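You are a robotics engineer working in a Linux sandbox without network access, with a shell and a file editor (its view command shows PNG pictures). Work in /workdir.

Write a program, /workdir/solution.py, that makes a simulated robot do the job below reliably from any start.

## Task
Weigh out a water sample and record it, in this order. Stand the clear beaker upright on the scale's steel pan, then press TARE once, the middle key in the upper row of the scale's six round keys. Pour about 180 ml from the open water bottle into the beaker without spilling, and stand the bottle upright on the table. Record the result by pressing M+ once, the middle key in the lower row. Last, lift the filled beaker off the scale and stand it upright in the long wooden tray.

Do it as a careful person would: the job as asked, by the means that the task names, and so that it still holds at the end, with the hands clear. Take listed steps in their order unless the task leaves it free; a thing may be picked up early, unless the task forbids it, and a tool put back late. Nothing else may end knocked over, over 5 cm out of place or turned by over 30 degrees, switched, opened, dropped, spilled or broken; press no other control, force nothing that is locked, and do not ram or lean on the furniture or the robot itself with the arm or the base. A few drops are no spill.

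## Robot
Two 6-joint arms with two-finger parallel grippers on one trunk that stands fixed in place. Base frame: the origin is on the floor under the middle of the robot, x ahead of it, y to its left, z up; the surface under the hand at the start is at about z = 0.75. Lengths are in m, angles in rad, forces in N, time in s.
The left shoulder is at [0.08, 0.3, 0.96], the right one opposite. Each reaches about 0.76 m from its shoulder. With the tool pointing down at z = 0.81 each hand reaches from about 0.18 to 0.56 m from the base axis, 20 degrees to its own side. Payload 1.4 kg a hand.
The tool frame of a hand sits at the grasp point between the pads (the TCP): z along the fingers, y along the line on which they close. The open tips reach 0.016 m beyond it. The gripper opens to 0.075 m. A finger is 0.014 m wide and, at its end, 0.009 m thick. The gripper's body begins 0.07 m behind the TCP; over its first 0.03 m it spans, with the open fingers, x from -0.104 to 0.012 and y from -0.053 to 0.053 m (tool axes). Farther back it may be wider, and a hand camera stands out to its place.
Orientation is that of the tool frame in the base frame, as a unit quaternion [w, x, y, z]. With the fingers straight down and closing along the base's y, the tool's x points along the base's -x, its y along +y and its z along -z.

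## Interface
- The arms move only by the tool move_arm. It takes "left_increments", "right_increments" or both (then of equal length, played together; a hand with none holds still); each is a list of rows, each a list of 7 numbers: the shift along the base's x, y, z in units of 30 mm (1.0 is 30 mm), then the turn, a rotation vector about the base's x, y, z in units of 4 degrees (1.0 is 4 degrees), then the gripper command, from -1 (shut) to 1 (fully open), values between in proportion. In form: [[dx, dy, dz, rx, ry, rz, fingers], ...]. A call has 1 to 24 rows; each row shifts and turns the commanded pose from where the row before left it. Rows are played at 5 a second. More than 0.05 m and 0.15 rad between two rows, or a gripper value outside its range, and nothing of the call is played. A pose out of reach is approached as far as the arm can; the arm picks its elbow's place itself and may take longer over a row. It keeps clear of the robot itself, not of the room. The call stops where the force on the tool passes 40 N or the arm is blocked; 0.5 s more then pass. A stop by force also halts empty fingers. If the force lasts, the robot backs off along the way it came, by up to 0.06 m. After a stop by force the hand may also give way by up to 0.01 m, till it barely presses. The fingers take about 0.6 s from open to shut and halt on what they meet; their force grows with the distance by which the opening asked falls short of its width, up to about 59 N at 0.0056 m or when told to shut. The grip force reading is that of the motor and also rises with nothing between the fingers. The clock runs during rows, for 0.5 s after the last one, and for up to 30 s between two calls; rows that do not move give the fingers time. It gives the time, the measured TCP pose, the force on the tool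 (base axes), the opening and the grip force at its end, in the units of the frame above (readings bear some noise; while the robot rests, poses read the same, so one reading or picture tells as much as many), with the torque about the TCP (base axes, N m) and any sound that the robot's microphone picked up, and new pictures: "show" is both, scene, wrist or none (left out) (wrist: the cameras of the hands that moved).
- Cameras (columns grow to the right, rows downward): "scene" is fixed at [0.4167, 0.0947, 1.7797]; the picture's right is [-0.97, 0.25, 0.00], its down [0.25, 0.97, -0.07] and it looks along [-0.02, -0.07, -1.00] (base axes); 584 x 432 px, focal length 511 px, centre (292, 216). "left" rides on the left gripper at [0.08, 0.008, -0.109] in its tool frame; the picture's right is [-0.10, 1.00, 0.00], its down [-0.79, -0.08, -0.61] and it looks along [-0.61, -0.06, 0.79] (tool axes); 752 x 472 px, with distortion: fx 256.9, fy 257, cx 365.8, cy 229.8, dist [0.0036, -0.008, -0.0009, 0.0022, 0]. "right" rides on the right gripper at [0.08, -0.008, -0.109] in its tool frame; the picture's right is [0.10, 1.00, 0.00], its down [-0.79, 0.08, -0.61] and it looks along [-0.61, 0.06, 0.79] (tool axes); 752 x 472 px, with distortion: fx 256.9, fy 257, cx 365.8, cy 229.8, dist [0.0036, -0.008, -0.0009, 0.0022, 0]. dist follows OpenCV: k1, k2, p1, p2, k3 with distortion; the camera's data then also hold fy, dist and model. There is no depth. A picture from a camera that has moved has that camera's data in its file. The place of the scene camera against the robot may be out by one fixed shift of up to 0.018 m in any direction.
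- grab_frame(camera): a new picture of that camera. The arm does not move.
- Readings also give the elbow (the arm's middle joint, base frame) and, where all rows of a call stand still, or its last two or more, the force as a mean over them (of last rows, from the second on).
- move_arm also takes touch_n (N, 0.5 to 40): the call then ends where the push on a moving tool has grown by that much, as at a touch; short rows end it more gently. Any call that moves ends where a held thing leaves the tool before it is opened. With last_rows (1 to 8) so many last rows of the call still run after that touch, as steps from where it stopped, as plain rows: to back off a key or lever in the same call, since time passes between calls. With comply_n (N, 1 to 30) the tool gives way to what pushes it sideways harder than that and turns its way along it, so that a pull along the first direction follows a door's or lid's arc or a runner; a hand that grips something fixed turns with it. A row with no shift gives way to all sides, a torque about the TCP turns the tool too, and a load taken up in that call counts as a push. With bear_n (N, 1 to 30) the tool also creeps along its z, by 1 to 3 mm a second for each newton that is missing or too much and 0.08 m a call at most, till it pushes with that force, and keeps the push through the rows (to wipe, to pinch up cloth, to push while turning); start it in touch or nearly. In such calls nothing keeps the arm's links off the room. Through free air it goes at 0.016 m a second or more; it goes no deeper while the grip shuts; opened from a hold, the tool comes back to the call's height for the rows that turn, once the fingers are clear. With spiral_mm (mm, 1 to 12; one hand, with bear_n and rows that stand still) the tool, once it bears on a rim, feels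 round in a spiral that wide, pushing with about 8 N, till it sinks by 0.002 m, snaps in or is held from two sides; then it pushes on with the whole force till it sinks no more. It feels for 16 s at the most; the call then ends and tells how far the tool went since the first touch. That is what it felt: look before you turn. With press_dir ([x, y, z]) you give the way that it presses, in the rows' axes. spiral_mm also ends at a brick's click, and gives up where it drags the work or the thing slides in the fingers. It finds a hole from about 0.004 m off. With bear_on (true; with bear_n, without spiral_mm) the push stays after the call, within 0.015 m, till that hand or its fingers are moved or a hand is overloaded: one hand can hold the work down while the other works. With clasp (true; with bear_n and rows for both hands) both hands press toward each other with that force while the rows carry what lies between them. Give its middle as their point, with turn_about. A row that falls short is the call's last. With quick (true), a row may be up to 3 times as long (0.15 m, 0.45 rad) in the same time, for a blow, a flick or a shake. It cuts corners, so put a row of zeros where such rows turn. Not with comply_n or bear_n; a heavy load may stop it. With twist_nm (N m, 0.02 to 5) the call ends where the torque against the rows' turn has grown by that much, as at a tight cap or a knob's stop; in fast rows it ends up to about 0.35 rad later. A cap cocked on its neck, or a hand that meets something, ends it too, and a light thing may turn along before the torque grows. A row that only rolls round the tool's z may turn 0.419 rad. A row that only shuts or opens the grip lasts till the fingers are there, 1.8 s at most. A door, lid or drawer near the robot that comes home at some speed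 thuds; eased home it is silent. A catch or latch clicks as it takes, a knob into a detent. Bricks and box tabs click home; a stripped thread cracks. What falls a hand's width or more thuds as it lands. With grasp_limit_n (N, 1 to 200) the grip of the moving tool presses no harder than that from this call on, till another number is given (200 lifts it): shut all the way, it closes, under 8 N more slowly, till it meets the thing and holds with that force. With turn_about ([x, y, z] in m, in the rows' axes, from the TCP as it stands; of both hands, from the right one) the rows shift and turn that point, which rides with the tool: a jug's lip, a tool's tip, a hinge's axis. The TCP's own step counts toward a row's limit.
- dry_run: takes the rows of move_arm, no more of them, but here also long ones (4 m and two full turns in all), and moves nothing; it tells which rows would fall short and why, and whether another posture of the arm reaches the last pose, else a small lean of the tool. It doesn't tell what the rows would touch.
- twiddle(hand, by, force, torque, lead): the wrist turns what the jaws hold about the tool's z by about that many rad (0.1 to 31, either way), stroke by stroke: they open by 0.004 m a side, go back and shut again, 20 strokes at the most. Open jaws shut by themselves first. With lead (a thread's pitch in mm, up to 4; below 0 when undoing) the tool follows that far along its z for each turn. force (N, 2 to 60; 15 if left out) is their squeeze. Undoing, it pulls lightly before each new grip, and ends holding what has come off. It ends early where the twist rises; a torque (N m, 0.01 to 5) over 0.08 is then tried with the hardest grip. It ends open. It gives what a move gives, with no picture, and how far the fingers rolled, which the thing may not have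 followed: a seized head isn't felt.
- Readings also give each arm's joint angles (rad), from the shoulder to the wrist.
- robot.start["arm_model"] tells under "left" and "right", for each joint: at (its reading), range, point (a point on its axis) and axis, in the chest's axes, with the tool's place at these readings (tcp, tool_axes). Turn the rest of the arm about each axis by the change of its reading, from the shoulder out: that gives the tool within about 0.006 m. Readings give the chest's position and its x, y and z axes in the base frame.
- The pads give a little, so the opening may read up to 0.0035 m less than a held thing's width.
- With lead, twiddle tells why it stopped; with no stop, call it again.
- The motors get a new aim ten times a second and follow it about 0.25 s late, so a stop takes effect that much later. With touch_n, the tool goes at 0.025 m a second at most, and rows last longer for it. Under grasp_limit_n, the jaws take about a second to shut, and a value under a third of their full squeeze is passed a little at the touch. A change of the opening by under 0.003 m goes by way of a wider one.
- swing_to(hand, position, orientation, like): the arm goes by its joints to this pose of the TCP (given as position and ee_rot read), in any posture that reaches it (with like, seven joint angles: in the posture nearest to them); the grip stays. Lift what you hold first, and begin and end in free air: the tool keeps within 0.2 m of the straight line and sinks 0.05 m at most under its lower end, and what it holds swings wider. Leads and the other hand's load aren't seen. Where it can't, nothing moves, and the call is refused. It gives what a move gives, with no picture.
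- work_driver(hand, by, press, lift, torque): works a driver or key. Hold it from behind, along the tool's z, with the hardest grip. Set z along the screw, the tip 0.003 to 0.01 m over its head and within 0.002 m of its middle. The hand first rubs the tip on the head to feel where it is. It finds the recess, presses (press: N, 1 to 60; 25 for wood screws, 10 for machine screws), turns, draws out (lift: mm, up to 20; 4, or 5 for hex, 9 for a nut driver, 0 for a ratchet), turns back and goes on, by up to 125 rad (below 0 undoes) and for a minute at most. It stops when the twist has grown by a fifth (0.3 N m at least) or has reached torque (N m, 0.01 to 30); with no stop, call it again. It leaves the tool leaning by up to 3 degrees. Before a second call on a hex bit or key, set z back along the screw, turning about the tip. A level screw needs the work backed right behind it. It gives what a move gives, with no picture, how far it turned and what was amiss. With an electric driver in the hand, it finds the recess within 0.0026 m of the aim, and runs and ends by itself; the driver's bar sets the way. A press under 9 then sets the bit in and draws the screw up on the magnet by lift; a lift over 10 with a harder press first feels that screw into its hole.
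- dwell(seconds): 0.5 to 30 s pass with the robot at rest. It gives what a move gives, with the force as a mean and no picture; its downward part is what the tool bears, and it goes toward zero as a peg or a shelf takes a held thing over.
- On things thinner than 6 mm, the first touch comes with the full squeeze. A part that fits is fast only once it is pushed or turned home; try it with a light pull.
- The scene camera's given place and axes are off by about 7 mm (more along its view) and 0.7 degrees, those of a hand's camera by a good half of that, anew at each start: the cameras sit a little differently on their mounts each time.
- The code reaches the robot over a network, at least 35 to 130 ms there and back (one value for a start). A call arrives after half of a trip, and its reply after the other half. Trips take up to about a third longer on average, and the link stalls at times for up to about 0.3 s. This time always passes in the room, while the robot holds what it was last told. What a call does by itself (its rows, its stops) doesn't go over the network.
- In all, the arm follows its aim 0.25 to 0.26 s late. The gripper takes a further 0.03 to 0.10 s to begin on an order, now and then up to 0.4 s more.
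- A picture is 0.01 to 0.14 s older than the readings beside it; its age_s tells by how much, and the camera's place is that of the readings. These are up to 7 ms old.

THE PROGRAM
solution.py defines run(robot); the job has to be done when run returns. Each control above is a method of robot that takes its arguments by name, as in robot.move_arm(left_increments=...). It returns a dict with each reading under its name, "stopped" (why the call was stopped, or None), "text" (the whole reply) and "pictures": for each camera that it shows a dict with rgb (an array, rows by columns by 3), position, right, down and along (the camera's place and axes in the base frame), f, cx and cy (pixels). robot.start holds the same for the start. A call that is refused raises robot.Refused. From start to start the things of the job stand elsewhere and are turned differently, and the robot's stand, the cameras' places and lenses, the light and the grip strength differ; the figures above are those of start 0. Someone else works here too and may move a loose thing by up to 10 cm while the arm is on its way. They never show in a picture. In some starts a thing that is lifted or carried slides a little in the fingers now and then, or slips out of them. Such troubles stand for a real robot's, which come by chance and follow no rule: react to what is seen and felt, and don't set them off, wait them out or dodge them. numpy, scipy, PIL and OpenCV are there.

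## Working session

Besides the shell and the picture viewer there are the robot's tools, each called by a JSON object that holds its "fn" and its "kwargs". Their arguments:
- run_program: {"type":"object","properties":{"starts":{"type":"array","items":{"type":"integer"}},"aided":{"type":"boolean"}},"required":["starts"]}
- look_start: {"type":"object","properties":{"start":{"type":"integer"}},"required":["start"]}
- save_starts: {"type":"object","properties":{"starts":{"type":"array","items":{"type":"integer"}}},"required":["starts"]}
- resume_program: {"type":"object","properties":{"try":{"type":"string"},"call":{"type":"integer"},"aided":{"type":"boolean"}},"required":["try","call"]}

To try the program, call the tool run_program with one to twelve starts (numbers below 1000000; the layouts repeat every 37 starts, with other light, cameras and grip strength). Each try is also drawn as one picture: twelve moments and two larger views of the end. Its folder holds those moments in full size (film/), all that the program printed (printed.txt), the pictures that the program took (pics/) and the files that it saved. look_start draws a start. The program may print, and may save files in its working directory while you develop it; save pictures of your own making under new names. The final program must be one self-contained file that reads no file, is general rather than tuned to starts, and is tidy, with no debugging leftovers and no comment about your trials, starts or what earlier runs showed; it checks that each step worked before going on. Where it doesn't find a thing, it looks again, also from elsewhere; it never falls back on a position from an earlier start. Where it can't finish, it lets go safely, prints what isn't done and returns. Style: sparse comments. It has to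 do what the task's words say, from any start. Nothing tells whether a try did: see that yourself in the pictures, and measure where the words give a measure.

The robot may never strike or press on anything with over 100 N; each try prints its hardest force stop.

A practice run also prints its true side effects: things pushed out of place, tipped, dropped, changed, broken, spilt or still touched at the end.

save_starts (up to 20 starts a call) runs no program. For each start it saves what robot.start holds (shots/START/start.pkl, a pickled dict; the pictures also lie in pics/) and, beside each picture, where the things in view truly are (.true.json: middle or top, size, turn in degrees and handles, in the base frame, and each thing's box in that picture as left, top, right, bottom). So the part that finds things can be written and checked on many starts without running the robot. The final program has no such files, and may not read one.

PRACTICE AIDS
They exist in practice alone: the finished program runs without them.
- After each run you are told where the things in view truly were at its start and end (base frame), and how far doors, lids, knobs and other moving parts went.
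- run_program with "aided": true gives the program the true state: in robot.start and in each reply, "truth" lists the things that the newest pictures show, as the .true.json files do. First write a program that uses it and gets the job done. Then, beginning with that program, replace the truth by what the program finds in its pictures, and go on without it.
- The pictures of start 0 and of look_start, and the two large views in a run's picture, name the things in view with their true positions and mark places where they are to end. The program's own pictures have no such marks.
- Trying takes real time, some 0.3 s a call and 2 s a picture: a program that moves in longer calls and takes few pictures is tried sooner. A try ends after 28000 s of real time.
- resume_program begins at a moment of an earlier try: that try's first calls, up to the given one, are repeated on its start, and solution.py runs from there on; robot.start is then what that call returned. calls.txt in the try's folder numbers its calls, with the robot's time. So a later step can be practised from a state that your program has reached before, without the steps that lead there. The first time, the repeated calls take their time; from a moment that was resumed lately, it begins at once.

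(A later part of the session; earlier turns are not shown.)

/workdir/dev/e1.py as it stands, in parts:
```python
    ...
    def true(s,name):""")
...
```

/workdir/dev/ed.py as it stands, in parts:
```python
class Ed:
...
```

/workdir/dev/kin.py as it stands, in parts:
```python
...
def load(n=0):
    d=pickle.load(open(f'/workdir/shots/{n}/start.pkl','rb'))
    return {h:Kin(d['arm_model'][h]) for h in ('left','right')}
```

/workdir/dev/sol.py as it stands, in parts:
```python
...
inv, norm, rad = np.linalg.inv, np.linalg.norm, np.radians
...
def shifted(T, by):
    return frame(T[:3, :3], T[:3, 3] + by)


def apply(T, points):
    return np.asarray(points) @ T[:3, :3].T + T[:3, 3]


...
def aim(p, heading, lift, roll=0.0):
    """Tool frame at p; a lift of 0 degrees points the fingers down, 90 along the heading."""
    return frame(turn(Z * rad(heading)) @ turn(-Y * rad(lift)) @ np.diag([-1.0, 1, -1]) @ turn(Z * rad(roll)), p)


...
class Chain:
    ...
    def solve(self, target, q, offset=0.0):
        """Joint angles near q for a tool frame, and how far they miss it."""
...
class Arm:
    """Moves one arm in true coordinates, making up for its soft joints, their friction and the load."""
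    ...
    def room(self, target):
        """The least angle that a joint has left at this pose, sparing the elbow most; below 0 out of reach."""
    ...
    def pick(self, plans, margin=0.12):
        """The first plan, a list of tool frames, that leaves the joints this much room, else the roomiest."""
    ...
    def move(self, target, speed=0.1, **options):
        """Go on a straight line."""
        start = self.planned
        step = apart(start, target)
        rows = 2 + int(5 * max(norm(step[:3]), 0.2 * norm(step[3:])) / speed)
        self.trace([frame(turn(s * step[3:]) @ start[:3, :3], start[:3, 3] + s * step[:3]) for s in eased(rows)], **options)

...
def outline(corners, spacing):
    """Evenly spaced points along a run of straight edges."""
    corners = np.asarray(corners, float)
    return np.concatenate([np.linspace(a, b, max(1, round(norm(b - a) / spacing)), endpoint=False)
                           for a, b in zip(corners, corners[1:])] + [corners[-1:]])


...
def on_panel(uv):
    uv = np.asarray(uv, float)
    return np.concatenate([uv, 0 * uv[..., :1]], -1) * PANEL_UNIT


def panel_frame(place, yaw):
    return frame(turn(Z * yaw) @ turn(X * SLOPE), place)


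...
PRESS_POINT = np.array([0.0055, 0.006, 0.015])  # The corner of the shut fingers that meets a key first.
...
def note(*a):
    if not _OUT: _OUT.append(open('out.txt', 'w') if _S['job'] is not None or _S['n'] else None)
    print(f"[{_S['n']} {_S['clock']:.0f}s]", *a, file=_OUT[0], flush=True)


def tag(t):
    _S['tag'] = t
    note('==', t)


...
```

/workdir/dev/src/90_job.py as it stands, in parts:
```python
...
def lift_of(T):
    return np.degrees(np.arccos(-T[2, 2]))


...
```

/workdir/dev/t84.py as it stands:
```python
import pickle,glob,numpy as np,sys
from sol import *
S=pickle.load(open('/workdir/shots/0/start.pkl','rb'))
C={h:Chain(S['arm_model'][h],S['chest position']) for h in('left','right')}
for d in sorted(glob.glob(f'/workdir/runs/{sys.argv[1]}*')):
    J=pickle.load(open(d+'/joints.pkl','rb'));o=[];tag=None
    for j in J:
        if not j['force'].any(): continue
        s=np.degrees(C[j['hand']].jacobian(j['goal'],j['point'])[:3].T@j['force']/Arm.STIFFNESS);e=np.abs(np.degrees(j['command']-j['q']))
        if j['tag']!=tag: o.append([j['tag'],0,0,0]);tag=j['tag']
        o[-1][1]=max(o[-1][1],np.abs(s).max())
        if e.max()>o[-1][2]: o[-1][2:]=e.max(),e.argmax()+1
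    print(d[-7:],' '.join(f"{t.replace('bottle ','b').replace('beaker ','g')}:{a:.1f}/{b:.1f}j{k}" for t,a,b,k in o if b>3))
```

```bash
cd /workdir; cat dev/src/50_things.py; cat dev/build.py; cat dev/fake.py
```

```text
BEAKER_RADIUS, BEAKER_HEIGHT = 0.035, 0.095
BOTTLE_HEIGHT, MOUTH_RADIUS, RING_HEIGHT, RING_RADIUS = 0.213, 0.012, 0.199, 0.0158
TRAY_SIZE, TRAY_FLOOR, TRAY_RIM = np.array([0.3, 0.125]), 0.006, 0.016


def around(view, bases, model):
    """Pixels of a round thing's points (towards the camera, sideways, up) for each place of its base."""
    towards = (view.pose[:3, 3] - bases) * [1, 1, 0]
    towards /= norm(towards, axis=1)[:, None]
    axes = np.stack([towards, np.cross(Z, towards), np.broadcast_to(Z, towards.shape)], 1)
    return view.project(bases[:, None] + model @ axes)


def circle(radius, height, angles):
    return np.stack([radius * np.cos(angles), radius * np.sin(angles), np.full(len(angles), height)], -1)


def side_lines(profile, spacing):
    return [outline([(0.003, side * radius, height) for radius, height in profile], spacing) for side in (-1, 1)]


def outline_match(view, width, lines):
    """How well the picture's edges run along these lines of a round thing."""
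    down, right = np.gradient(blur(np.sqrt(view.rgb.mean(-1)), 0.7))
    energy = blur(right * right + down * down, 1.0)
    flow = blur(np.dstack([down * down - right * right, -2 * right * down]), 1.0) / (energy + 0.01)[..., None]
    flow = blur(flow * hand_mask(view)[..., None], max(0.5, width))
    starts, ends = np.concatenate([line[:-1] for line in lines]), np.concatenate([line[1:] for line in lines])
    model = np.r_[0.55 * starts + 0.45 * ends, 0.45 * starts + 0.55 * ends]

    def match(bases):
        first, second = np.split(around(view, bases, model), 2, axis=1)
        x, y = np.moveaxis(second - first, -1, 0)
        along = np.dstack([x * x - y * y, 2 * x * y]) / (x * x + y * y + 1e-9)[..., None]
        middle = (first + second) / 2
        return ((sample(flow, middle) * along).sum(-1) * view.inside(middle)).mean(-1)

    return match


def beaker_match(view, width):
    rings = [circle(radius, height, np.linspace(0, 2 * np.pi, count + 1))
             for radius, height, count in ((0.0345, 0.0945, 32), (0.026, 0.003, 16), (0.0345, 0.001, 16))]
    return outline_match(view, width, rings + side_lines([(0.0345, 0.01), (0.0345, 0.09)], 0.008))


def band(radius, height, beside):
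    """Points on the near half of a coloured band, each paired with a point just off it."""
    on = circle(radius, height, np.arcsin(np.linspace(-0.9, 0.9, 9)))
    ends = circle(radius - 0.002, height, rad([-70, 70, -70, 70]))
    return np.r_[on, ends], np.r_[on + beside * Z, ends + np.outer([-1, 1, -1, 1], 0.005 * Y)]


def bottle_match(view, width):
    """How well its outline, the label's blue borders and the yellow neck ring show where a bottle would be."""
    red, green, blue = np.moveaxis(blur(view.rgb, max(0.5, width)), -1, 0)
    blueness = np.maximum((blue - red) / (blue + red + 30), -0.06)
    yellowness = (green - blue) / (green + blue + 30) - np.maximum((red - green) / (red + green + 30), 0)
    parts = [(blueness, 0.2, band(0.032, 0.0605, -0.005)), (blueness, 0.1, band(0.032, 0.1095, -0.005)),
             (yellowness, 0.2, band(RING_RADIUS, RING_HEIGHT, -0.007))]
    borders = [circle(0.032, height, rad(np.linspace(-70, 70, 8))) for height in (0.0595, 0.1095)]
    edges = outline_match(view, width, borders + side_lines([(0.0315, 0.015), (0.0315, 0.136), (0.0135, 0.186)], 0.012))

    def match(bases):
        total = edges(bases) / 2
        for image, contrast, (on, off) in parts:
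            pixels = around(view, bases, np.r_[on, off])
            first, second = np.split(sample(image, pixels), 2, axis=1)
            total += (np.tanh((first - second) / contrast) * view.inside(pixels[:, :len(on)])).mean(-1) / 6
        return total

    return match


def unroll_label(view, in_hand):
    """The near side of the held bottle, one row a millimetre."""
    side = np.stack([circle(0.032, height, rad(np.arange(120, 241, 2))) for height in np.arange(26, 136) / 1000])
    image = np.log(sample(view.rgb, view.project(apply(view.tool @ in_hand, side))) + 20)
    return blur(image, 0.7) - blur(image, 4)


def track_label(view, first_view, first_in_hand):
    """The bottle's frame in the hand, by how its label has moved since it was grasped, and the match."""
    label, found = unroll_label(first_view, first_in_hand)[30:88, 3:-3], []
    for lean in range(-12, 13):
        leaning = frame(turn(Y * rad(lean)), 0) @ first_in_hand
        _, match, _, (_, row) = cv2.minMaxLoc(cv2.matchTemplate(unroll_label(view, leaning), label, cv2.TM_CCOEFF_NORMED))
        found.append((leaning @ frame(np.eye(3), (row - 30) / 1000 * Z), match - 0.003 * abs(lean)))
    return max(found, key=lambda f: f[1])


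def locate(matcher, views, centre, reach):
    """The best place for a thing's base within reach of a centre, and its match in these views."""
    def scores(bases, step):
        total, count = np.zeros((2, len(bases)))
        for number, view in enumerate(views):
            if (number, step) not in matches:
                matches[number, step] = matcher(view, 0.35 * step * view.focal[0] / norm(view.pose[:3, 3] - centre - 0.05 * Z))
            seen = np.flatnonzero(view.inside(view.project(bases + 0.07 * Z)))
            count[seen] += 1
            for first in range(0, len(seen), 4000):
                total[seen[first:first + 4000]] += matches[number, step](bases[seen[first:first + 4000]])
        return total / np.sqrt(len(views) * np.maximum(count, 1)) - 0.02 * ((bases[:, 2] - centre[2]) / 0.008) ** 2

    def grid(middle, reach, step):
        spans = [np.arange(-round(r / step), round(r / step) + 1) * step for r in reach]
        return middle + np.stack(np.meshgrid(*spans), -1).reshape(-1, 3)

    matches, found = {}, []
    coarse = 0.006 if max(reach) > 0.15 else 0.004
    bases = grid(centre, (*reach, 0 if max(reach) > 0.15 else 0.008), coarse)
    score = scores(bases, coarse)
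    for _ in range(3):
        best = bases[score.argmax()]
        score[norm(bases - best, axis=1) < 0.02] = -1
        for step in (0.002, 0.001, 0.0005):
            near = grid(best, np.array([5, 5, 3]) * step, step)
            fine = scores(near, step)
            best = near[fine.argmax()]
        found.append((best, fine.max()))
    return max(found, key=lambda f: f[1])


def hand_mask(view):
    """1 where the picture shows the room, 0 where the gripper may hide it."""
    mask = np.ones(view.rgb.shape[:2], np.float32)
    for side in (-1, 1):
        finger = [(x, side * (view.gap / 2 + y), z) for x, y, z in
                  ((0.009, -0.003, 0.02), (-0.008, -0.003, 0.02), (0.009, 0.007, 0.02), (0.016, 0.028, -0.07),
                   (0.016, -0.003, -0.07), (-0.104, -0.003, -0.07), (-0.104, 0.028, -0.07))]
        body = [(x, side * y, z) for x in (0.016, -0.104) for y in (0, 0.06) for z in (-0.065, -0.11)]
        for corners in (finger, body):
            cv2.fillConvexPoly(mask, cv2.convexHull(view.project(apply(view.tool, corners)).astype(np.int32)), 0)
    return mask


def match_tray(views, centre, reach, headings):
    """Where a long rectangle is darker wood than the table around it: match, middle of its floor and heading."""
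    step, half = 0.003, 60
    u, v = np.meshgrid(*[np.arange(-half - round(r / step), half + round(r / step) + 1) * step for r in reach])
    ground = np.dstack([u + centre[0], v + centre[1], np.full(u.shape, centre[2] - TRAY_FLOOR)])
    layers = []
    for view in views:
        for height, facing in ((0.001, 1), (TRAY_RIM, -1)):
            pixels = view.project(ground + height * Z)
            red, green, blue = np.moveaxis(sample(view.rgb, pixels), -1, 0)
            seen = view.inside(pixels) * sample(hand_mask(view), pixels)
            brown = seen * (red > 1.15 * green) * (green > 1.1 * blue)
            warm = seen * (red > green) * (green > 1.07 * blue)
            layers.append((np.log(green + 10), brown, warm, facing * (view.pose[:3, 3] - ground)))
    best = (-1, None, None)
    for heading in headings:
        total = 0
        for quarter in range(4):
            outward, along = level(heading + 90 * quarter), level(heading + 90 * quarter + 90)
            depth, length = np.roll(TRAY_SIZE, quarter)
            off, contrast = outward * 0.005 / step, 0
            for shade, brown, warm, sight in layers:
                darker = np.tanh((slide(shade, off) - slide(shade, -off)) / 0.5)
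                contrast += darker * slide(warm, off) * slide(brown, -off) * (sight @ outward > 0)
            contrast = blur(contrast / len(views), 1)
            spots = outward * depth / 2 + np.outer(np.linspace(-0.43, 0.43, (3, 8)[quarter % 2]), along * length)
            for x, y, _ in np.round(spots / step).astype(int) + half:
                total += contrast[y:y + u.shape[0] - 2 * half, x:x + u.shape[1] - 2 * half] / 22
        _, match, _, (x, y) = cv2.minMaxLoc(total)
        if match > best[0]:
            best = (match, ground[y + half, x + half] + TRAY_FLOOR * Z, heading)
    return best


def find_tray(views, centre, reach):
    """The tray's frame, x along it, or None."""
    _, middle, heading = match_tray(views, centre, reach, range(0, 180, 6))
    match, middle, heading = max((match_tray(views, middle - drop * Z, (0.018, 0.018), range(heading - 3, heading + 4))
                                  for drop in (0, 0.005, 0.01)), key=lambda f: f[0])
    tray_report(middle, heading, match, views[0].arm.hand)  #dbg
    return frame(turn(Z * rad(heading)), (*middle[:2], centre[2])) if match > 0.25 else None


def slide(image, by):
    shift = np.array([[1, 0, -by[0]], [0, 1, -by[1]]])
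    return cv2.warpAffine(image, shift, image.shape[::-1], borderMode=cv2.BORDER_REPLICATE)


import glob,sys,re
src=''.join(open(f).read() for f in sorted(glob.glob('/workdir/dev/src/*.py')))
if 'final' in sys.argv:
    src=''.join(l for l in src.splitlines(True) if '#dbg' not in l).rstrip()+'\n'
else:
    src+=open('/workdir/dev/dbg.py').read()
    for f in sys.argv[1:]: src+='\n'+open('/workdir/dev/'+f).read()
open('/workdir/solution.py','w').write(src)
open('/workdir/dev/sol.py','w').write(src)
compile(src,'s','exec')
# kinematic stand-in for a quick check of the motion plan
import sol,pickle,json,glob,sys,numpy as np,io,contextlib
from sol import *
NAMES=dict(beaker='lab beaker',bottle='water bottle')
class Fake:
    class Refused(Exception): pass
    def __init__(f,s):
        f.start=pickle.load(open(f'../shots/{s}/start.pkl','rb'))
        f.T0={t['name']:t for g in glob.glob(f'../shots/{s}/pics/*.true.json') for t in json.load(open(g))['things']}
        f.r=dict(f.start);f.calls=f.pics=0
    def move_arm(f,**k):
        f.calls+=1;j=sol._S['job'];f.r['text']='';f.r['clock']=f.calls*1.0
        for b in j.scale.arms:
            h=b.hand;rows=k.get(h+'_increments',[])
            for r in rows:
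                r=np.array(r);assert norm(r[:3])*.03<.05 and norm(r[3:6])*rad(4)<.15
            if not rows: continue
            T=b.chain.pose(b.goal);x,y,z,w=Rotation.from_matrix(T[:3,:3]).as_quat()
            th=j.bottle if h=='left' else j.beaker
            f.r.update({h+'_position':T[:3,3],h+'_ee_rot':[w,x,y,z],h+'_joint angles':np.insert(b.goal,2,0),h+'_finger_gap':.075 if b.grip>0 else th.width})
            if sol._S['tag']=='press' and norm(b.force)>1.5: f.r['text']='heard: click'
        return dict(f.r)
    def dwell(f,**k): return dict(f.r)
    def grab_frame(f,camera):
        f.pics+=1
        b=getattr(sol._S['job'],camera);p=dict(f.start['pictures'][camera]);C=b.chain.pose(b.q)@b.given_mount
        p.update(position=C[:3,3],right=C[:3,0],down=C[:3,1],along=C[:3,2]);return dict(pictures={camera:p})
def see(self,view):
    self.state[24:27]=F.T0['tare key']['centre'];self.adopt(self.state);return self.panel
Scale.see=see
def search(self,thing,views): thing.place=np.r_[F.T0[NAMES[thing.name]]['centre'][:2]+SHIFT[thing.name],TABLE]
Job.search=search
def loc(matcher,views,centre,reach):
    v=views[0];j=sol._S['job'];hs=(0,.095) if matcher is beaker_match else (.059,.106)
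    px=v.project(centre+np.outer(hs,Z))
    if not v.inside(px).all(): print(' ',sol._S['tag'],'not in view',px[:,1].round())
    return centre.copy(),1
sol.locate=loc
sol.find_tray=lambda *a:frame(turn(Z*rad(F.T0['wooden weight tray']['yaw'])),np.r_[F.T0['wooden weight tray']['centre'][:2]+SHIFT['beaker'][::-1]*.5,.756])
sol.track_label=lambda v,a,b:(b,1)
sol.time.sleep=lambda s:None
sol.find_fingertips=lambda v:None
def disp(view,panel):
    j=sol._S['job'];t=sol._S['tag']
    if t=='check pan' and not j.tared: return 98
    if j.left.held is None or t=='press': return int(F.g)
    tilt=np.degrees(np.arccos((j.left.pose@j.bottle.in_hand)[2,2]));F.g=max(F.g,np.interp(tilt,(76,80,90),(0,60,280)));return int(F.g)
sol.read_display=disp
for n in('tip_report','pour_report','tray_report','report','trace','keep','tell'): setattr(sol,n,lambda *a:None)
sol.note=lambda *a: print(' ',sol._S['tag'],*a,end=';') if a[0] in('SETBACK','FAILED') or (a[0]=='grip' and sol._S['tag']=='bottle in') or (a[0]=='little room' and a[1]<.04) else None
old=Arm.trace
def tr(self,targets,**k):
    old(self,targets,**k);m=norm(apart(self.planned,targets[-1])[:3]);r=np.minimum(self.goal-self.chain.low,self.chain.high-self.goal)
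    if m>.001 or r.min()<.07: print(' ',sol._S['tag'],self.hand,'miss',round(m,3),'room',r.round(2))
Arm.trace=tr
oldp=Arm.play
def pl(self,commands,options):
    oldp(self,commands,options)
    s=np.degrees(np.abs(commands[-1]-(self.goal if self.command is commands[-1] and len(commands)<24 else commands[-1]))).max()
    s=np.degrees(np.abs(self.chain.jacobian(commands[-1]-self.sag(self.force),self.point)[:3].T@self.force/self.STIFFNESS)).max()
    wy=max(self.chain.walk(c)[1][:,1].max() for c in commands)-F.T0['tare key']['centre'][1]
    if wy>.355: print(' ',sol._S['tag'],'WALL %.3f'%wy,end=';')
    if s>5.15: print(' ',sol._S['tag'],'strain %.1f'%s,len(commands),end=';')
Arm.play=pl
rng=np.random.default_rng(0)
for s in [int(a) for a in sys.argv[1].split(',')] if sys.argv[1]!='all' else range(37):
    F=Fake(s);F.g=0;SHIFT={k:rng.uniform(-1,1,2)*float(sys.argv[2]) if len(sys.argv)>2 else np.zeros(2) for k in NAMES}
    print('\nstart',s,end=' ');print(end='',*([np.add(F.T0[n]['centre'][:2],SHIFT[k]) for k,n in NAMES.items()] if len(sys.argv)>2 else []))
    with contextlib.redirect_stdout(io.StringIO()) as o: sol._run(F)
    print(''.join(l for l in o.getvalue().splitlines(True) if not l.startswith('Done')),end='')
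print(F.calls,F.pics)
```

```bash
cd /workdir; grep -n "state\|little room\|== \|FAIL" runs/026_start68/out.txt | head -70; cat dev/dbg.py
```

```text
1:[0 0s] == survey
13:[12 20s] == survey left
24:[22 36s] state [-1.9   0.01 -0.01  2.08  1.   -0.06] [ 1.91 -0.6   2.46] [ 0.46  0.47 -0.55 -2.37 -2.09  0.99] [ 0.95 -4.44  5.85] [705.79 118.38 819.6 ] 1.887767117041517
27:[22 36s] == bottle stage 0
30:[24 70s] == bottle stage 1
33:[26 74s] == bottle stage 2
36:[28 78s] == bottle stage 3
39:[30 80s] == bottle in
45:[35 87s] == bottle lift
56:[42 100s] == bottle down
64:[47 112s] == bottle stage 3
67:[49 114s] == bottle in
73:[54 120s] little room 0.05
74:[54 120s] == beaker stage 0
77:[56 123s] little room 0.05
78:[56 123s] == beaker stage 1
81:[58 127s] little room 0.05
82:[58 127s] == beaker stage 2
85:[60 131s] == beaker stage 3
88:[62 134s] == beaker in
94:[67 140s] == beaker lift
101:[73 148s] == beaker down
109:[80 158s] == withdraw
112:[82 162s] == check pan
118:[88 168s] == press
119:[88 168s] little room -0.19
120:[88 168s] FAILED the place is out of the right arm's reach Traceback (most recent call last):
136:[88 168s] == let go
138:[89 170s] == bottle down
148:[96 183s] == withdraw
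151:[98 187s] == let go
154:[100 190s] == withdraw


import pickle as _pickle, traceback as _tb, time as _time
np.set_printoptions(precision=2, suppress=True, linewidth=200)
_OUT = []
_LOG = []
_J = []
_S = dict(truth={}, tag='', clock=0, n=0, job=None, reply=None)


def note(*a):
    if not _OUT: _OUT.append(open('out.txt', 'w') if _S['job'] is not None or _S['n'] else None)
    print(f"[{_S['n']} {_S['clock']:.0f}s]", *a, file=_OUT[0], flush=True)


def tag(t):
    _S['tag'] = t
    note('==', t)


def trace(arm, reply, rows):
    e = apart(arm.planned, arm.pose)
    extra = [ln for ln in reply['text'].split('\n') if not ln.startswith(('left_', 'right_', 'chest', 'clock', 'left joints', 'right joints'))]
    note('  ', arm.hand[0], rows, 'at', (arm.pose[:3, 3] * 1000).round().astype(int), 'err', (e[:3] * 1000).round(1), np.degrees(e[3:]).round(1), 'gap', arm.gap, 'F', reply[arm.hand + '_ft_force'], *[x for x in extra if not x.startswith('head pan')])
    _J.append(dict(n=_S['n'], hand=arm.hand, tag=_S['tag'], q=arm.q, goal=arm.goal, command=arm.command, way=arm.way, force=arm.force, point=arm.point, rows=rows))


def keep(view):
    if not _S['n']: return
    j = _S['job']
    _LOG.append(dict(n=_S['n'], tag=_S['tag'], hand=view.arm.hand, png=cv2.imencode('.png', view.rgb.astype(np.uint8), [cv2.IMWRITE_PNG_COMPRESSION, 1])[1], q=view.q, gap=view.gap, pose=view.pose, tool=view.tool, focal=view.focal, centre=view.centre,
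                     distortion=view.distortion, truth={k: dict(v) for k, v in _S['truth'].items()}, fresh=[t['name'] for t in _S['reply'].get('truth', [])], state=j.scale.state.copy(), clock=_S['clock']))
    l = _LOG[-1]
    l['file'] = f"v{len(_LOG):03d}.png"
    open(l['file'], 'wb').write(l.pop('png').tobytes())


def true_place(name):
    T = _S['truth']
    return _S['job'].scale.at(np.array(T[name]['centre']) - T['tare key']['centre'] + [0, -.0009, .0011])


_NAMES = dict(beaker='lab beaker', bottle='water bottle')
_HALF = dict(beaker=0.047, bottle=0.106)


def true_base(thing):
    return true_place(_NAMES[thing.name]) - _HALF[thing.name] * Z


def report(thing, place, match, what):
    T = _S['truth']
    e = ((place - true_base(thing)) * 1000).round(1) if 'tare key' in T and _NAMES[thing.name] in T else ''
    note('FOUND', thing.name, what, (place * 1000).round(), 'match', round(match, 2), 'error', e)


def tell(arm, thing):
    if not _S['truth']: return
    if thing.name == 'beaker': arm.look()
    t = _S['truth'][_NAMES[thing.name]]
    mid = apply(thing.in_hand, _HALF[thing.name] * Z)
    note('HELD', thing.name, (true_base(thing) * 1000).round(), 'tilt', t.get('tilt'), 'slide in tool', ((apply(inv(arm.pose), true_place(_NAMES[thing.name])) - mid) * 1000).round(1), 'fresh' if _NAMES[thing.name] in [t['name'] for t in _S['reply'].get('truth', [])] else 'stale')


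def keys():
    return {k: t['now'] for k, t in _S['truth'].items() if k.endswith('key') and t.get('now', 0) > 0.00005}


def tip_report(job, key):
    view = job.right.look()
    T = align_panel(view, job.scale.panel, (2, 1))[0]
    note('tip', (apply(inv(T), apply(view.tool, PRESS_POINT)) - on_panel(key)) * 1000, keys(), 'clicks', job.right.clicks)


def pour_report(job, tilt, flow):
    t = _S['truth'].get('water bottle')
    extra = ''
    if t:
        mid = apply(job.left.pose @ job.bottle.in_hand, 0.106 * Z)
        extra = (t.get('tilt'), ((true_place('water bottle') - mid) * 1000).round(1), {k: v for k, v in _S['truth']['lab beaker'].items() if k not in ('name', 'centre', 'tilt', 'yaw', 'size', 'foot_top_z', 'box')})
    note('POUR', round(_S['clock'], 2), 'tilt', round(tilt, 1), 'grams', job.grams, 'flow', round(flow, 1), *extra)


def tray_report(spot, heading, match, hand):
    T = _S['truth']
    e = (((spot - true_place('wooden weight tray')) * 1000).round(1), T['wooden weight tray']['yaw']) if 'wooden weight tray' in T else ''
    note('TRAY', hand, (spot * 1000).round(), heading, 'match', round(match, 2), 'error', *e)


class _Proxy:
    def __init__(s, robot):
        s.robot, s.start, s.Refused = robot, robot.start, robot.Refused
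        for t in s.start.get('truth', []): _S['truth'][t['name']] = t

    def __getattr__(s, name):
        def call(**k):
            r = getattr(s.robot, name)(**k)
            _S['n'] += 1
            _S['clock'] = r.get('clock', _S['clock'])
            _S['reply'] = r
            for t in r.get('truth', []): _S['truth'][t['name']] = t
            return r
        return call


_run = run


def run(robot):
    t0 = _time.process_time()
    try:
        _run(_Proxy(robot))
    except Exception:
        note(_tb.format_exc())
        print(_tb.format_exc()[-600:])
    finally:
        for l in _LOG:
            arm = getattr(_S['job'], l['hand'])
            l['final_pose'], l['final_state'], l['mount'] = arm.chain.pose(l['q'] + arm.offset) @ arm.mount, _S['job'].scale.state, arm.mount
        _pickle.dump(_LOG, open('log.pkl', 'wb'))
        _pickle.dump(_J, open('joints.pkl', 'wb'))
        note('cpu', round(_time.process_time() - t0))
```

```bash
cd /workdir; ls runs | grep -E "start(15|52|31|68)$"; for r in $(ls runs | grep -E "start(15|52|31|68)$"); do echo $r; grep -n "little room\|state\|clicks" runs/$r/out.txt | head -12; done; python - <<'E'
import pickle,numpy as np
for s in (15,31,0):
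    st=pickle.load(open(f'shots/{s}/start.pkl','rb'))
    print(s,st['chest position'],st['chest axes'])
    print(st['arm_model']['right'])
E
```

```text
009_start15
011_start15
012_start15
014_start15
015_start15
026_start68
009_start15
22:[20 30s] state [ 0.86 -0.59  0.14 -0.48 -0.2  -1.49] [1.66 0.79 3.42] [-1.6   0.65 -0.37  3.3  -0.8   1.05] [-0.15  1.56  1.23] [702.45  87.64 821.14] -1.2072624013299262
119:[92 162s] little room -0.2
011_start15
012_start15
014_start15
24:[22 34s] state [ 0.99 -0.51  0.35 -0.65 -0.09 -1.13] [1.6  0.34 3.5 ] [-1.31  0.36  0.13  2.96 -0.28  1.11] [-0.07  1.51  1.66] [702.69  88.25 820.52] -0.9149229736626818
30:[24 66s] little room 0.15
34:[26 70s] little room 0.15
70:[56 115s] little room 0.11
74:[58 118s] little room 0.11
78:[60 121s] little room 0.11
121:[95 166s] little room 0.1
141:[111 184s] tip [3.19 3.86 9.61] {} clicks 0
143:[113 186s] tip [1.66 2.78 5.22] {'tare key': 0.0012} clicks 1
146:[115 189s] clicks 1
280:[214 268s] little room 0.17
291:[223 287s] tip [2.17 0.25 6.6 ] {} clicks 0
015_start15
24:[22 34s] state [ 0.66 -0.37  0.2  -0.9  -0.26 -1.19] [1.09 0.62 3.35] [-1.76  0.88 -0.17  2.4  -0.9   0.71] [-0.61  2.16  1.01] [704.55  90.33 820.2 ] -0.5141436069000505
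74:[55 117s] little room 0.13
78:[57 120s] little room 0.13
82:[59 124s] little room 0.13
121:[90 165s] little room 0.09
139:[104 183s] tip [ 1.82 -0.9   5.05] {'tare key': 0.0011} clicks 1
142:[106 187s] clicks 1
277:[201 281s] little room 0.17
294:[214 298s] tip [1.5  1.31 5.25] {'memory plus key': 0.001} clicks 1
297:[216 301s] clicks 1
305:[223 320s] little room 0.15
309:[225 324s] little room 0.13
026_start68
24:[22 36s] state [-1.9   0.01 -0.01  2.08  1.   -0.06] [ 1.91 -0.6   2.46] [ 0.46  0.47 -0.55 -2.37 -2.09  0.99] [ 0.95 -4.44  5.85] [705.79 118.38 819.6 ] 1.887767117041517
73:[54 120s] little room 0.05
77:[56 123s] little room 0.05
81:[58 127s] little room 0.05
119:[88 168s] little room -0.19
15 [0.0002, -0.0, 0.96] [[1.0, 0.0, 0.0], [0.0, 1.0, 0.0], [0.0, 0.0, 1.0]]
{'at': [-0.00471, 0.4674, 0.0, 1.62682, 1.04126, 1.57586, -0.00471], 'range': [[-2.58309, 3.01942], [-1.53589, 2.05949], [0.0, 0.0], [0.03491, 3.05433], [-1.53589, 1.53589], [0.03491, 3.10669], [-2.05949, 2.05949]], 'point': [[0.06, -0.3, -0.0409], [0.08, -0.3001, 0.0], [0.08, -0.3001, 0.0], [0.1989, -0.3006, 0.2357], [0.4411, -0.3018, 0.1652], [0.4811, -0.302, 0.0915], [0.4418, -0.302, 0.0559]], 'axis': [[0.0, 0.0, 1.0], [0.0048, 1.0, 0.0], [0.0, 0.0, 0.0], [0.0048, 1.0, 0.0], [0.0048, 1.0, 0.0], [-1.0, 0.0048, -0.0063], [0.0062, -0.0051, -1.0]], 'slides': [False, False, False, False, False, False, False], 'tcp': [0.3986, -0.3027, -0.0753], 'tool_axes': [[-1.0, 0.0, -0.0062], [0.0001, 1.0, -0.0051], [0.0062, -0.0051, -1.0]]}
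31 [-0.0001, -0.0001, 0.9598] [[1.0, 0.0, 0.0], [0.0, 1.0, 0.0], [0.0, 0.0, 1.0]]
{'at': [0.00367, 0.46845, 0.0, 1.62909, 1.05086, 1.5776, -0.00506], 'range': [[-2.58309, 3.01942], [-1.53589, 2.05949], [0.0, 0.0], [0.03491, 3.05433], [-1.53589, 1.53589], [0.03491, 3.10669], [-2.05949, 2.05949]], 'point': [[0.06, -0.3, -0.0409], [0.08, -0.2999, 0.0], [0.08, -0.2999, 0.0], [0.1992, -0.2995, 0.2356], [0.4412, -0.2986, 0.1642], [0.4801, -0.2984, 0.09], [0.4404, -0.2988, 0.0549]], 'axis': [[0.0, 0.0, 1.0], [-0.0037, 1.0, 0.0], [0.0, 0.0, 0.0], [-0.0037, 1.0, 0.0], [-0.0037, 1.0, 0.0], [-1.0, -0.0037, 0.007], [-0.007, -0.0069, -1.0]], 'slides': [False, False, False, False, False, False, False], 'tcp': [0.3955, -0.3001, -0.0758], 'tool_axes': [[-0.9999, -0.0088, 0.007], [-0.0088, 0.9999, -0.0068], [-0.007, -0.0069, -1.0]]}
0 [-0.0, -0.0001, 0.9599] [[1.0, 0.0, 0.0], [0.0, 1.0, 0.0], [0.0, 0.0, 1.0]]
{'at': [0.00559, 0.46757, 0.0, 1.627, 1.04091, 1.57813, -0.00471], 'range': [[-2.58309, 3.01942], [-1.53589, 2.05949], [0.0, 0.0], [0.03491, 3.05433], [-1.53589, 1.53589], [0.03491, 3.10669], [-2.05949, 2.05949]], 'point': [[0.06, -0.3, -0.0409], [0.08, -0.2999, 0.0], [0.08, -0.2999, 0.0], [0.199, -0.2992, 0.2357], [0.4412, -0.2978, 0.1651], [0.4811, -0.2976, 0.0913], [0.4418, -0.2981, 0.0558]], 'axis': [[0.0, 0.0, 1.0], [-0.0056, 1.0, 0.0], [0.0, 0.0, 0.0], [-0.0056, 1.0, 0.0], [-0.0056, 1.0, 0.0], [-1.0, -0.0056, -0.006], [0.0061, -0.0073, -1.0]], 'slides': [False, False, False, False, False, False, False], 'tcp': [0.3986, -0.2995, -0.0755], 'tool_axes': [[-0.9999, -0.0103, -0.006], [-0.0103, 0.9999, -0.0073], [0.0061, -0.0073, -1.0]]}
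```

```bash
cd /workdir/dev; python - <<'E'
import pickle,numpy as np,glob
np.set_printoptions(precision=4,suppress=True,linewidth=200)
for r in sorted(glob.glob('../runs/02[56]_*'))+sorted(glob.glob('../runs/01[45]_start15')):
    try: L=pickle.load(open(r+'/log.pkl','rb'))
    except Exception as e: print(r,e); continue
    t=L[-1]['truth']
    if 'tare key' not in t: print(r,'no truth');continue
    s=L[-1]['final_state']
    k=np.array(t['tare key']['centre'])
    sc=[v for n,v in t.items() if 'scale' in n and 'key' not in n]
    print(r[8:],k,[v.get('yaw') for v in sc][:1],s[24:27],np.degrees(s[27]).round(2),'dist R true/est',np.linalg.norm((k-[.06,-.3,0])[:2]).round(4),np.linalg.norm((s[24:27]-[.06,-.3,0])[:2]).round(4))
E
python - <<'E'
import json,glob
for s in range(40):
    for g in glob.glob(f'/workdir/shots/{s}/pics/*scene*.true.json'):
        T={t['name']:t for t in json.load(open(g))['things']}
        print(s,T['tare key']['centre'],end='; ')
E
```

```text
025_start55 [0.65  0.047 0.821] [None] [0.6343 0.051  0.8189] 0.57 dist R true/est 0.6845 0.6731
025_start58 [0.65  0.047 0.821] [None] [0.6432 0.0489 0.8204] 0.52 dist R true/est 0.6845 0.6796
025_start59 [0.65  0.097 0.821] [None] [0.6538 0.0786 0.8204] -1.4 dist R true/est 0.7111 0.7042
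025_start61 [0.6   0.047 0.821] [None] [0.6013 0.0378 0.8209] -0.64 dist R true/est 0.6419 0.638
025_start62 [0.6   0.047 0.821] [None] [0.616  0.0302 0.8208] -1.59 dist R true/est 0.6419 0.6466
025_start64 [0.7   0.047 0.821] [None] [0.703  0.0537 0.815 ] 0.49 dist R true/est 0.728 0.7338
026_start55 [0.65  0.047 0.821] [None] [0.6348 0.0502 0.8193] 0.44 dist R true/est 0.6845 0.6731
026_start65 [0.65  0.047 0.821] [None] [0.6412 0.0596 0.8189] 1.23 dist R true/est 0.6845 0.6834
026_start66 [0.65  0.047 0.821] [None] [0.6461 0.05   0.8216] 0.49 dist R true/est 0.6845 0.6826
026_start67 [0.7   0.047 0.821] [None] [0.699  0.0425 0.8191] -0.08 dist R true/est 0.728 0.7251
026_start68 [0.7   0.097 0.821] [None] [0.7062 0.1186 0.8192] 1.85 dist R true/est 0.7531 0.7699
026_start69 [0.65  0.047 0.821] [None] [0.651  0.059  0.8172] 1.2 dist R true/est 0.6845 0.6915
../runs/014_start15 [Errno 2] No such file or directory: '../runs/014_start15/log.pkl'
015_start15 [0.7   0.097 0.821] [None] [0.7019 0.0849 0.8217] -1.03 dist R true/est 0.7531 0.7485
0 [0.65, 0.047, 0.821]; 1 [0.65, 0.047, 0.821]; 2 [0.7, 0.047, 0.821]; 3 [0.65, 0.097, 0.821]; 4 [0.65, 0.047, 0.821]; 5 [0.65, 0.097, 0.821]; 6 [0.65, 0.047, 0.821]; 7 [0.65, 0.047, 0.821]; 8 [0.65, 0.047, 0.821]; 9 [0.6, 0.047, 0.821]; 10 [0.7, 0.047, 0.821]; 11 [0.65, 0.097, 0.821]; 12 [0.65, 0.047, 0.821]; 13 [0.6, 0.047, 0.821]; 14 [0.65, 0.097, 0.821]; 15 [0.7, 0.097, 0.821]; 16 [0.65, 0.047, 0.821]; 17 [0.6, 0.047, 0.821]; 18 [0.65, 0.047, 0.821]; 19 [0.7, 0.047, 0.821]; 20 [0.65, 0.047, 0.821]; 21 [0.65, 0.047, 0.821]; 22 [0.65, 0.097, 0.821]; 23 [0.7, 0.047, 0.821]; 24 [0.6, 0.047, 0.821]; 25 [0.6, 0.047, 0.821]; 26 [0.6, 0.047, 0.821]; 27 [0.7, 0.047, 0.821]; 28 [0.65, 0.047, 0.821]; 29 [0.65, 0.047, 0.821]; 30 [0.7, 0.047,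 0.821]; 31 [0.7, 0.097, 0.821]; 32 [0.65, 0.047, 0.821]; 33 [0.65, 0.047, 0.821]; 34 [0.65, 0.047, 0.821]; 35 [0.65, 0.047, 0.821]; 36 [0.6, 0.047, 0.821]; 37 [0.65, 0.047, 0.821]; 38 [0.65, 0.047, 0.821]; 39 [0.7, 0.047, 0.821]; 
```

```bash
cd /workdir/dev; cat > t91.py <<'E'
import sol,pickle,numpy as np
from sol import *
class R: pass
r=R(); r.start=pickle.load(open('../shots/31/start.pkl','rb'))
arm=Arm(r,'right')
P=panel_frame(np.array([.7,.097,.82]),0);n=P[:3,2]
d=(P[:3,3]-arm.shoulder)*[1,1,0];d/=norm(d)
def extra(T):
    lo,hi=-.08,.08
    for _ in range(8):
        m=(lo+hi)/2
        if arm.room(shifted(T,m*d))>0.0: lo=m
        else: hi=m
    return lo
def show(h,l,ro):
    T=aim(P[:3,3],h,l,ro);T=shifted(T,-T[:3,:3]@PRESS_POINT)
    eye=apply(T,arm.mount[:3,3])
    q=arm.chain.solve(T,arm.chain.home)[0]
    print(h,l,ro,'extra %.0f'%(extra(T)*1000),'n in tool',(-T[:3,:3].T@n).round(2),'eye z %.3f'%eye[2],'eye off plane %.3f'%((eye-P[:3,3])@n),q.round(2))
for s in np.linspace(0,1.5,7): show(70-30*s,55+15*s,-35*s)
print()
for h in (45,35,25):
  for l in (65,75,85):
    for ro in (0,-35,-70,-100):
        show(h,l,ro)
E
python t91.py
```

```text
70.0 55.0 -0.0 extra -80 n in tool [0.3  0.21 0.93] eye z 0.830 eye off plane 0.096 [ 0.45  1.46  0.36  0.3   1.02 -0.42]
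62.5 58.75 -8.75 extra -53 n in tool [0.33 0.34 0.88] eye z 0.823 eye off plane 0.089 [ 0.46  1.62  0.36  0.55  1.06 -0.49]
55.0 62.5 -17.5 extra -26 n in tool [0.33 0.48 0.81] eye z 0.817 eye off plane 0.083 [ 0.48  1.44  0.36  0.29  1.15 -0.54]
47.5 66.25 -26.25 extra -6 n in tool [0.29 0.61 0.74] eye z 0.814 eye off plane 0.078 [ 0.52  1.64  0.36  0.3   1.29 -0.59]
40.0 70.0 -35.0 extra 8 n in tool [0.22 0.73 0.64] eye z 0.812 eye off plane 0.074 [ 0.56  1.4   0.62 -0.11  1.44 -0.66]
32.5 73.75 -43.75 extra 14 n in tool [0.11 0.83 0.54] eye z 0.811 eye off plane 0.070 [ 0.6   1.39  0.74 -0.27  1.6  -0.75]
25.0 77.5 -52.5 extra 13 n in tool [-0.02  0.9   0.43] eye z 0.813 eye off plane 0.067 [ 0.65  1.44  0.71 -0.36  1.78 -0.87]

45 65 0 extra -15 n in tool [0.52 0.44 0.73] eye z 0.804 eye off plane 0.057 [ 0.49  1.45  0.36  0.24  1.3  -0.13]
45 65 -35 extra -4 n in tool [0.17 0.66 0.73] eye z 0.824 eye off plane 0.087 [ 0.54  1.61  0.36  0.28  1.35 -0.72]
45 65 -70 extra 9 n in tool [-0.24  0.64  0.73] eye z 0.861 eye off plane 0.117 [ 0.57  1.39  0.65 -0.02  1.37 -1.31]
45 65 -100 extra 20 n in tool [-0.53  0.44  0.73] eye z 0.896 eye off plane 0.136 [ 0.57  1.36  0.81 -0.16  1.38 -1.84]
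45 75 0 extra 8 n in tool [0.64 0.44 0.63] eye z 0.779 eye off plane 0.036 [ 0.48  1.44  0.61 -0.21  1.28 -0.08]
45 75 -35 extra 17 n in tool [0.27 0.73 0.63] eye z 0.800 eye off plane 0.068 [ 0.53  1.37  0.77 -0.3   1.32 -0.68]
45 75 -70 extra 26 n in tool [-0.2   0.75  0.63] eye z 0.839 eye off plane 0.103 [ 0.56  1.36  0.89 -0.41  1.36 -1.28]
45 75 -100 extra 30 n in tool [-0.55  0.55  0.63] eye z 0.878 eye off plane 0.127 [ 0.57  1.39  0.94 -0.49  1.36 -1.8 ]
45 85 0 extra 19 n in tool [0.74 0.44 0.51] eye z 0.756 eye off plane 0.013 [ 0.48  1.43  0.81 -0.58  1.26 -0.03]
45 85 -35 extra 28 n in tool [0.35 0.79 0.51] eye z 0.777 eye off plane 0.047 [ 0.52  1.4   0.91 -0.64  1.31 -0.63]
45 85 -70 extra 31 n in tool [-0.16  0.85  0.51] eye z 0.818 eye off plane 0.087 [ 0.56  1.42  0.94 -0.71  1.35 -1.24]
45 85 -100 extra 29 n in tool [-0.56  0.65  0.51] eye z 0.857 eye off plane 0.114 [ 0.57  1.49  0.92 -0.75  1.35 -1.76]
35 65 0 extra -9 n in tool [0.56 0.51 0.65] eye z 0.804 eye off plane 0.046 [ 0.53  1.45  0.36  0.24  1.5  -0.04]
35 65 -35 extra -4 n in tool [0.16 0.74 0.65] eye z 0.824 eye off plane 0.079 [ 0.58  1.62  0.36  0.27  1.54 -0.62]
35 65 -70 extra 5 n in tool [-0.29  0.7   0.65] eye z 0.861 eye off plane 0.113 [ 0.62  1.44  0.54  0.02  1.57 -1.22]
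35 65 -100 extra 14 n in tool [-0.6   0.46  0.65] eye z 0.896 eye off plane 0.133 [ 0.62  1.4   0.73 -0.12  1.58 -1.74]
35 75 0 extra 14 n in tool [0.66 0.51 0.55] eye z 0.779 eye off plane 0.025 [ 0.53  1.38  0.73 -0.28  1.49 -0.02]
35 75 -35 extra 17 n in tool [0.25 0.8  0.55] eye z 0.800 eye off plane 0.060 [ 0.58  1.37  0.77 -0.31  1.54 -0.62]
35 75 -70 extra 21 n in tool [-0.25  0.8   0.55] eye z 0.839 eye off plane 0.098 [ 0.62  1.39  0.83 -0.39  1.58 -1.22]
35 75 -100 extra 24 n in tool [-0.62  0.56  0.55] eye z 0.878 eye off plane 0.122 [ 0.62  1.42  0.87 -0.46  1.58 -1.74]
35 85 0 extra 26 n in tool [0.75 0.51 0.42] eye z 0.756 eye off plane 0.003 [ 0.53  1.39  0.9  -0.63  1.49 -0.01]
35 85 -35 extra 28 n in tool [0.32 0.85 0.42] eye z 0.777 eye off plane 0.040 [ 0.58  1.39  0.91 -0.65  1.54 -0.61]
35 85 -70 extra 27 n in tool [-0.22  0.88  0.42] eye z 0.818 eye off plane 0.082 [ 0.62  1.45  0.89 -0.68  1.58 -1.22]
35 85 -100 extra 23 n in tool [-0.63  0.65  0.42] eye z 0.857 eye off plane 0.109 [ 0.62  1.52  0.85 -0.71  1.58 -1.74]
25 65 0 extra -8 n in tool [0.6  0.57 0.57] eye z 0.804 eye off plane 0.033 [0.57 1.45 0.36 0.24 1.7  0.06]
25 65 -35 extra -11 n in tool [0.16 0.81 0.57] eye z 0.824 eye off plane 0.069 [ 0.62  1.46  0.36  0.23  1.75 -0.52]
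25 65 -70 extra -6 n in tool [-0.33  0.75  0.57] eye z 0.861 eye off plane 0.106 [ 0.66  1.7   0.36  0.3   1.77 -1.13]
25 65 -100 extra 2 n in tool [-0.66  0.49  0.57] eye z 0.896 eye off plane 0.127 [ 0.67  1.53  0.46  0.03  1.78 -1.64]
25 75 0 extra 14 n in tool [0.69 0.57 0.46] eye z 0.779 eye off plane 0.013 [ 0.58  1.38  0.73 -0.28  1.71  0.04]
25 75 -35 extra 11 n in tool [0.24 0.86 0.46] eye z 0.800 eye off plane 0.050 [ 0.63  1.42  0.67 -0.25  1.75 -0.56]
25 75 -70 extra 10 n in tool [-0.3   0.84  0.46] eye z 0.839 eye off plane 0.090 [ 0.66  1.47  0.66 -0.29  1.79 -1.16]
25 75 -100 extra 12 n in tool [-0.68  0.58  0.46] eye z 0.878 eye off plane 0.116 [ 0.67  1.5   0.69 -0.35  1.8  -1.68]
25 85 0 extra 27 n in tool [0.76 0.57 0.33] eye z 0.756 eye off plane -0.008 [ 0.58  1.39  0.9  -0.63  1.72  0.01]
25 85 -35 extra 21 n in tool [0.29 0.9  0.33] eye z 0.777 eye off plane 0.031 [ 0.63  1.43  0.83 -0.6   1.77 -0.59]
25 85 -70 extra 15 n in tool [-0.27  0.9   0.33] eye z 0.818 eye off plane 0.074 [ 0.67  1.52  0.74 -0.6   1.8  -1.2 ]
25 85 -100 extra 11 n in tool [-0.69  0.65  0.33] eye z 0.857 eye off plane 0.102 [ 0.68  1.6   0.67 -0.61  1.81 -1.72]
```

```bash
cd /workdir/dev; python - <<'E'
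from ed import Ed
with Ed('src/90_job.py') as e:
    e('''PRESS_POINT = np.array([0.0055, 0.006, 0.015])  # The corner of the shut fingers that meets a key first.
''','''PRESS_POINT = np.array([0.0055, 0.006, 0.015])  # The corner of the shut fingers that meets a key first.
PRESS_TURNS = outline([(70, 55, 0), (40, 70, -35), (46, 80, -40)], 6)  # From the steepest to the farthest reaching.
''')
    e('''    def press(self, key):
        """Press a key once; tells whether it clicked."""
        arm, normal, lead = self.right, self.scale.panel[:3, 2], 0.0015 * X
        tag('press')  #dbg
        place = apply(self.scale.panel, on_panel(key))
        turns = [aim(place, self.scale.heading + 70 - 30 * s, 55 + 15 * s, -35 * s) for s in np.linspace(0, 1, 9)]
        T = arm.pick(([shifted(T, gap * normal - T[:3, :3] @ PRESS_POINT) for gap in (0, 0.04)] for T in turns), 0.18)[0]
        clear = shifted(T, 0.07 * normal - 0.02 * T[:3, 2])
''','''    def on_key(self, key):
        """A tool frame with the fingertip on a key."""
        place, normal = apply(self.scale.panel, on_panel(key)), self.scale.panel[:3, 2]
        turns = [aim(place, self.scale.heading + heading, lift, roll) for heading, lift, roll in PRESS_TURNS]
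        return self.right.pick(([shifted(T, gap * normal - T[:3, :3] @ PRESS_POINT) for gap in (0, 0.04)] for T in turns), 0.18)[0]

    def press(self, key):
        """Press a key once; tells whether it clicked."""
        arm, normal, lead = self.right, self.scale.panel[:3, 2], 0.0015 * X
        tag('press')  #dbg
        T = self.on_key(key)
        note('turn', round(lift_of(T)))  #dbg
        clear = shifted(T, 0.07 * normal - 0.02 * T[:3, 2])
''')
    e('''                arm.move(shifted(T, 0.03 * normal))
''','''                arm.move(shifted(self.on_key(key), 0.03 * normal))
''')
E
python build.py; python - <<'E'
import sol; print(sol.PRESS_TURNS)
E
sed -i "s/or (a\[0\]=='little room' and a\[1\]<.04)/or a[0]=='turn' or (a[0]=='little room' and a[1]<.04)/" fake.py; python fake.py 0,2,3,9,15,31; python t84.py 026; grep -c leant ../runs/026_*/out.txt; python sumr.py 026; python tips.py 026
```

```text
[[ 70.    55.     0.  ]
 [ 66.25  56.88  -4.38]
 [ 62.5   58.75  -8.75]
 [ 58.75  60.62 -13.12]
 [ 55.    62.5  -17.5 ]
 [ 51.25  64.38 -21.88]
 [ 47.5   66.25 -26.25]
 [ 43.75  68.12 -30.62]
 [ 40.    70.   -35.  ]
 [ 43.    75.   -37.5 ]
 [ 46.    80.   -40.  ]]

start 0   bottle in grip -60 65 0.088;  bottle in grip 0 70 0.088;  press turn 63;  press turn 61;Done: 176 g of water weighed out and recorded.

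start 2   bottle in grip 0 70 0.088;  bottle in grip 0 70 0.088;  press turn 70;  press turn 68;Done: 176 g of water weighed out and recorded.

start 3   bottle in grip -60 65 0.088;  bottle in grip 0 70 0.088;  press turn 66;  press turn 64;Done: 176 g of water weighed out and recorded.

start 9   bottle in grip -60 65 0.088;  bottle in grip 0 70 0.088;  press turn 57;  press turn 55;Done: 176 g of water weighed out and recorded.

start 15   bottle in grip -60 65 0.088;  bottle in grip 0 70 0.088;  press turn 80;  press turn 80;Done: 176 g of water weighed out and recorded.

start 31   bottle in grip -60 65 0.088;  bottle in grip 0 70 0.088;  press turn 80;  press turn 80;Done: 176 g of water weighed out and recorded.
135 102
start55 blift:5.4/4.3j4 bdown:5.4/4.2j4 blift:5.4/4.7j4 tilt:3.9/3.2j4 pour:3.1/3.1j5 untilt:3.2/3.0j4 bdown:3.2/3.1j4 glift:3.1/3.3j4 gdown:3.1/3.2j4
start65 bdown:5.3/8.4j4 blift:5.3/4.6j4 bdown:5.2/4.4j4 blift:5.3/5.0j4 pour:2.8/3.1j5 untilt:2.8/3.1j5 pour:2.5/3.1j5 untilt:2.5/3.0j5 pour:2.6/3.4j5 bdown:2.8/3.9j4 glift:2.8/3.8j4 gdown:2.8/4.1j4
start66 blift:4.9/4.1j4 bdown:4.9/4.6j4 blift:5.1/4.5j4 pour:2.7/3.6j5 untilt:3.1/3.1j4 bdown:3.1/3.5j4 glift:2.7/3.1j4 gdown:2.7/3.0j4
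start67 blift:5.2/4.1j4 bdown:5.2/4.1j4 blift:5.2/4.7j4 pour:2.7/3.7j5 bdown:3.1/3.3j4 glift:3.2/3.8j4 gdown:3.2/3.7j4
start68 blift:4.8/4.0j4 bdown:4.8/4.5j4 glift:1.2/3.4j4
start69 blift:4.9/4.4j4 bdown:4.9/4.2j4 blift:5.1/4.5j4 pour:2.8/3.2j5 untilt:3.0/3.1j4 pour:2.6/3.5j5 untilt:3.1/3.3j4 bdown:3.1/3.5j4 glift:2.8/3.5j4 gdown:2.8/3.0j4
../runs/026_start55/out.txt:0
../runs/026_start65/out.txt:0
../runs/026_start66/out.txt:0
../runs/026_start67/out.txt:0
../runs/026_start68/out.txt:0
../runs/026_start69/out.txt:0
026_start55 p22 | c1 | [177 252s] poured 178 | c1 | [254 373s] in tray [-22.08 -0.26 0.5 ]
026_start65 p22 | [36 88s] SETBACK the bottle has slipped | [69] slide 0.82 [7, 0, 6, 0, -2, 0] | c1 | [149] slide 0.86 [8, 0, 3, 0, 0, 0] | [164 268s] poured 0 | [179 280s] poured 0 | [194 290s] poured 0 | [245 320s] poured 206 | c1 | [323 444s] in tray [-3.87 4.37 -1 ]
026_start66 p22 | c1 | [177 258s] poured 177 | c1 | [251 384s] in tray [-0.08 5.77 1 ]
026_start67 p22 | c1 | [177 249s] poured 180 | c1 | [253 370s] in tray [-6.02 2.32 -0.5 ]
026_start68 p22 | [88 168s] FAILED the place is out of the right arm's reach Traceback (most recent call last):
026_start69 p22 | c1 | [138 231s] poured 0 | [187 267s] poured 177 | c1 | [269 400s] in tray [-1.42 1.59 0.5 ]
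026_start55 (4 4 28) (2 1 17) (2 -1 12) (3 0 4) <: click> (3 1 2)T1.0 || (2 3 32) (2 -1 17) (2 0 11) (2 0 5) <: click> (1 0 1)M1.1 ||
026_start65 (1 3 29) (2 0 16) (0 0 10) (1 -1 4) <: click> (1 0 2)T1.2 || (1 4 29) (1 1 18) (2 1 11) (1 0 5) <: click> (1 -2 2)M1.1 ||
026_start66 (3 3 26) (2 1 16) (2 0 11) (1 -1 5) <: click> (-2 0 0)T1.2 || (0 2 29) (1 1 18) (1 1 11) (0 1 4) <: click> (-3 3 0)M1.0 ||
026_start67 (3 3 30) (1 0 14) (-1 -1 4) <: click> (0 -2 2)T0.7 || (3 3 32) (2 0 16) (2 0 10) (2 2 7) <: click> (1 0 2)M1.1 ||
026_start68
026_start69 (-3 0 27) (1 -1 18) (2 0 10) (3 3 8) <: click> (2 1 2)T0.9 || (0 1 30) (1 1 17) (3 1 12) (1 0 10) (2 1 8) <: click> (1 -1 2)M0.9 ||/workdir/dev/fake.py:47: RuntimeWarning: invalid value encountered in arccos
  tilt=np.degrees(np.arccos((j.left.pose@j.bottle.in_hand)[2,2]));F.g=max(F.g,np.interp(tilt,(76,80,90),(0,60,280)));return int(F.g)
```

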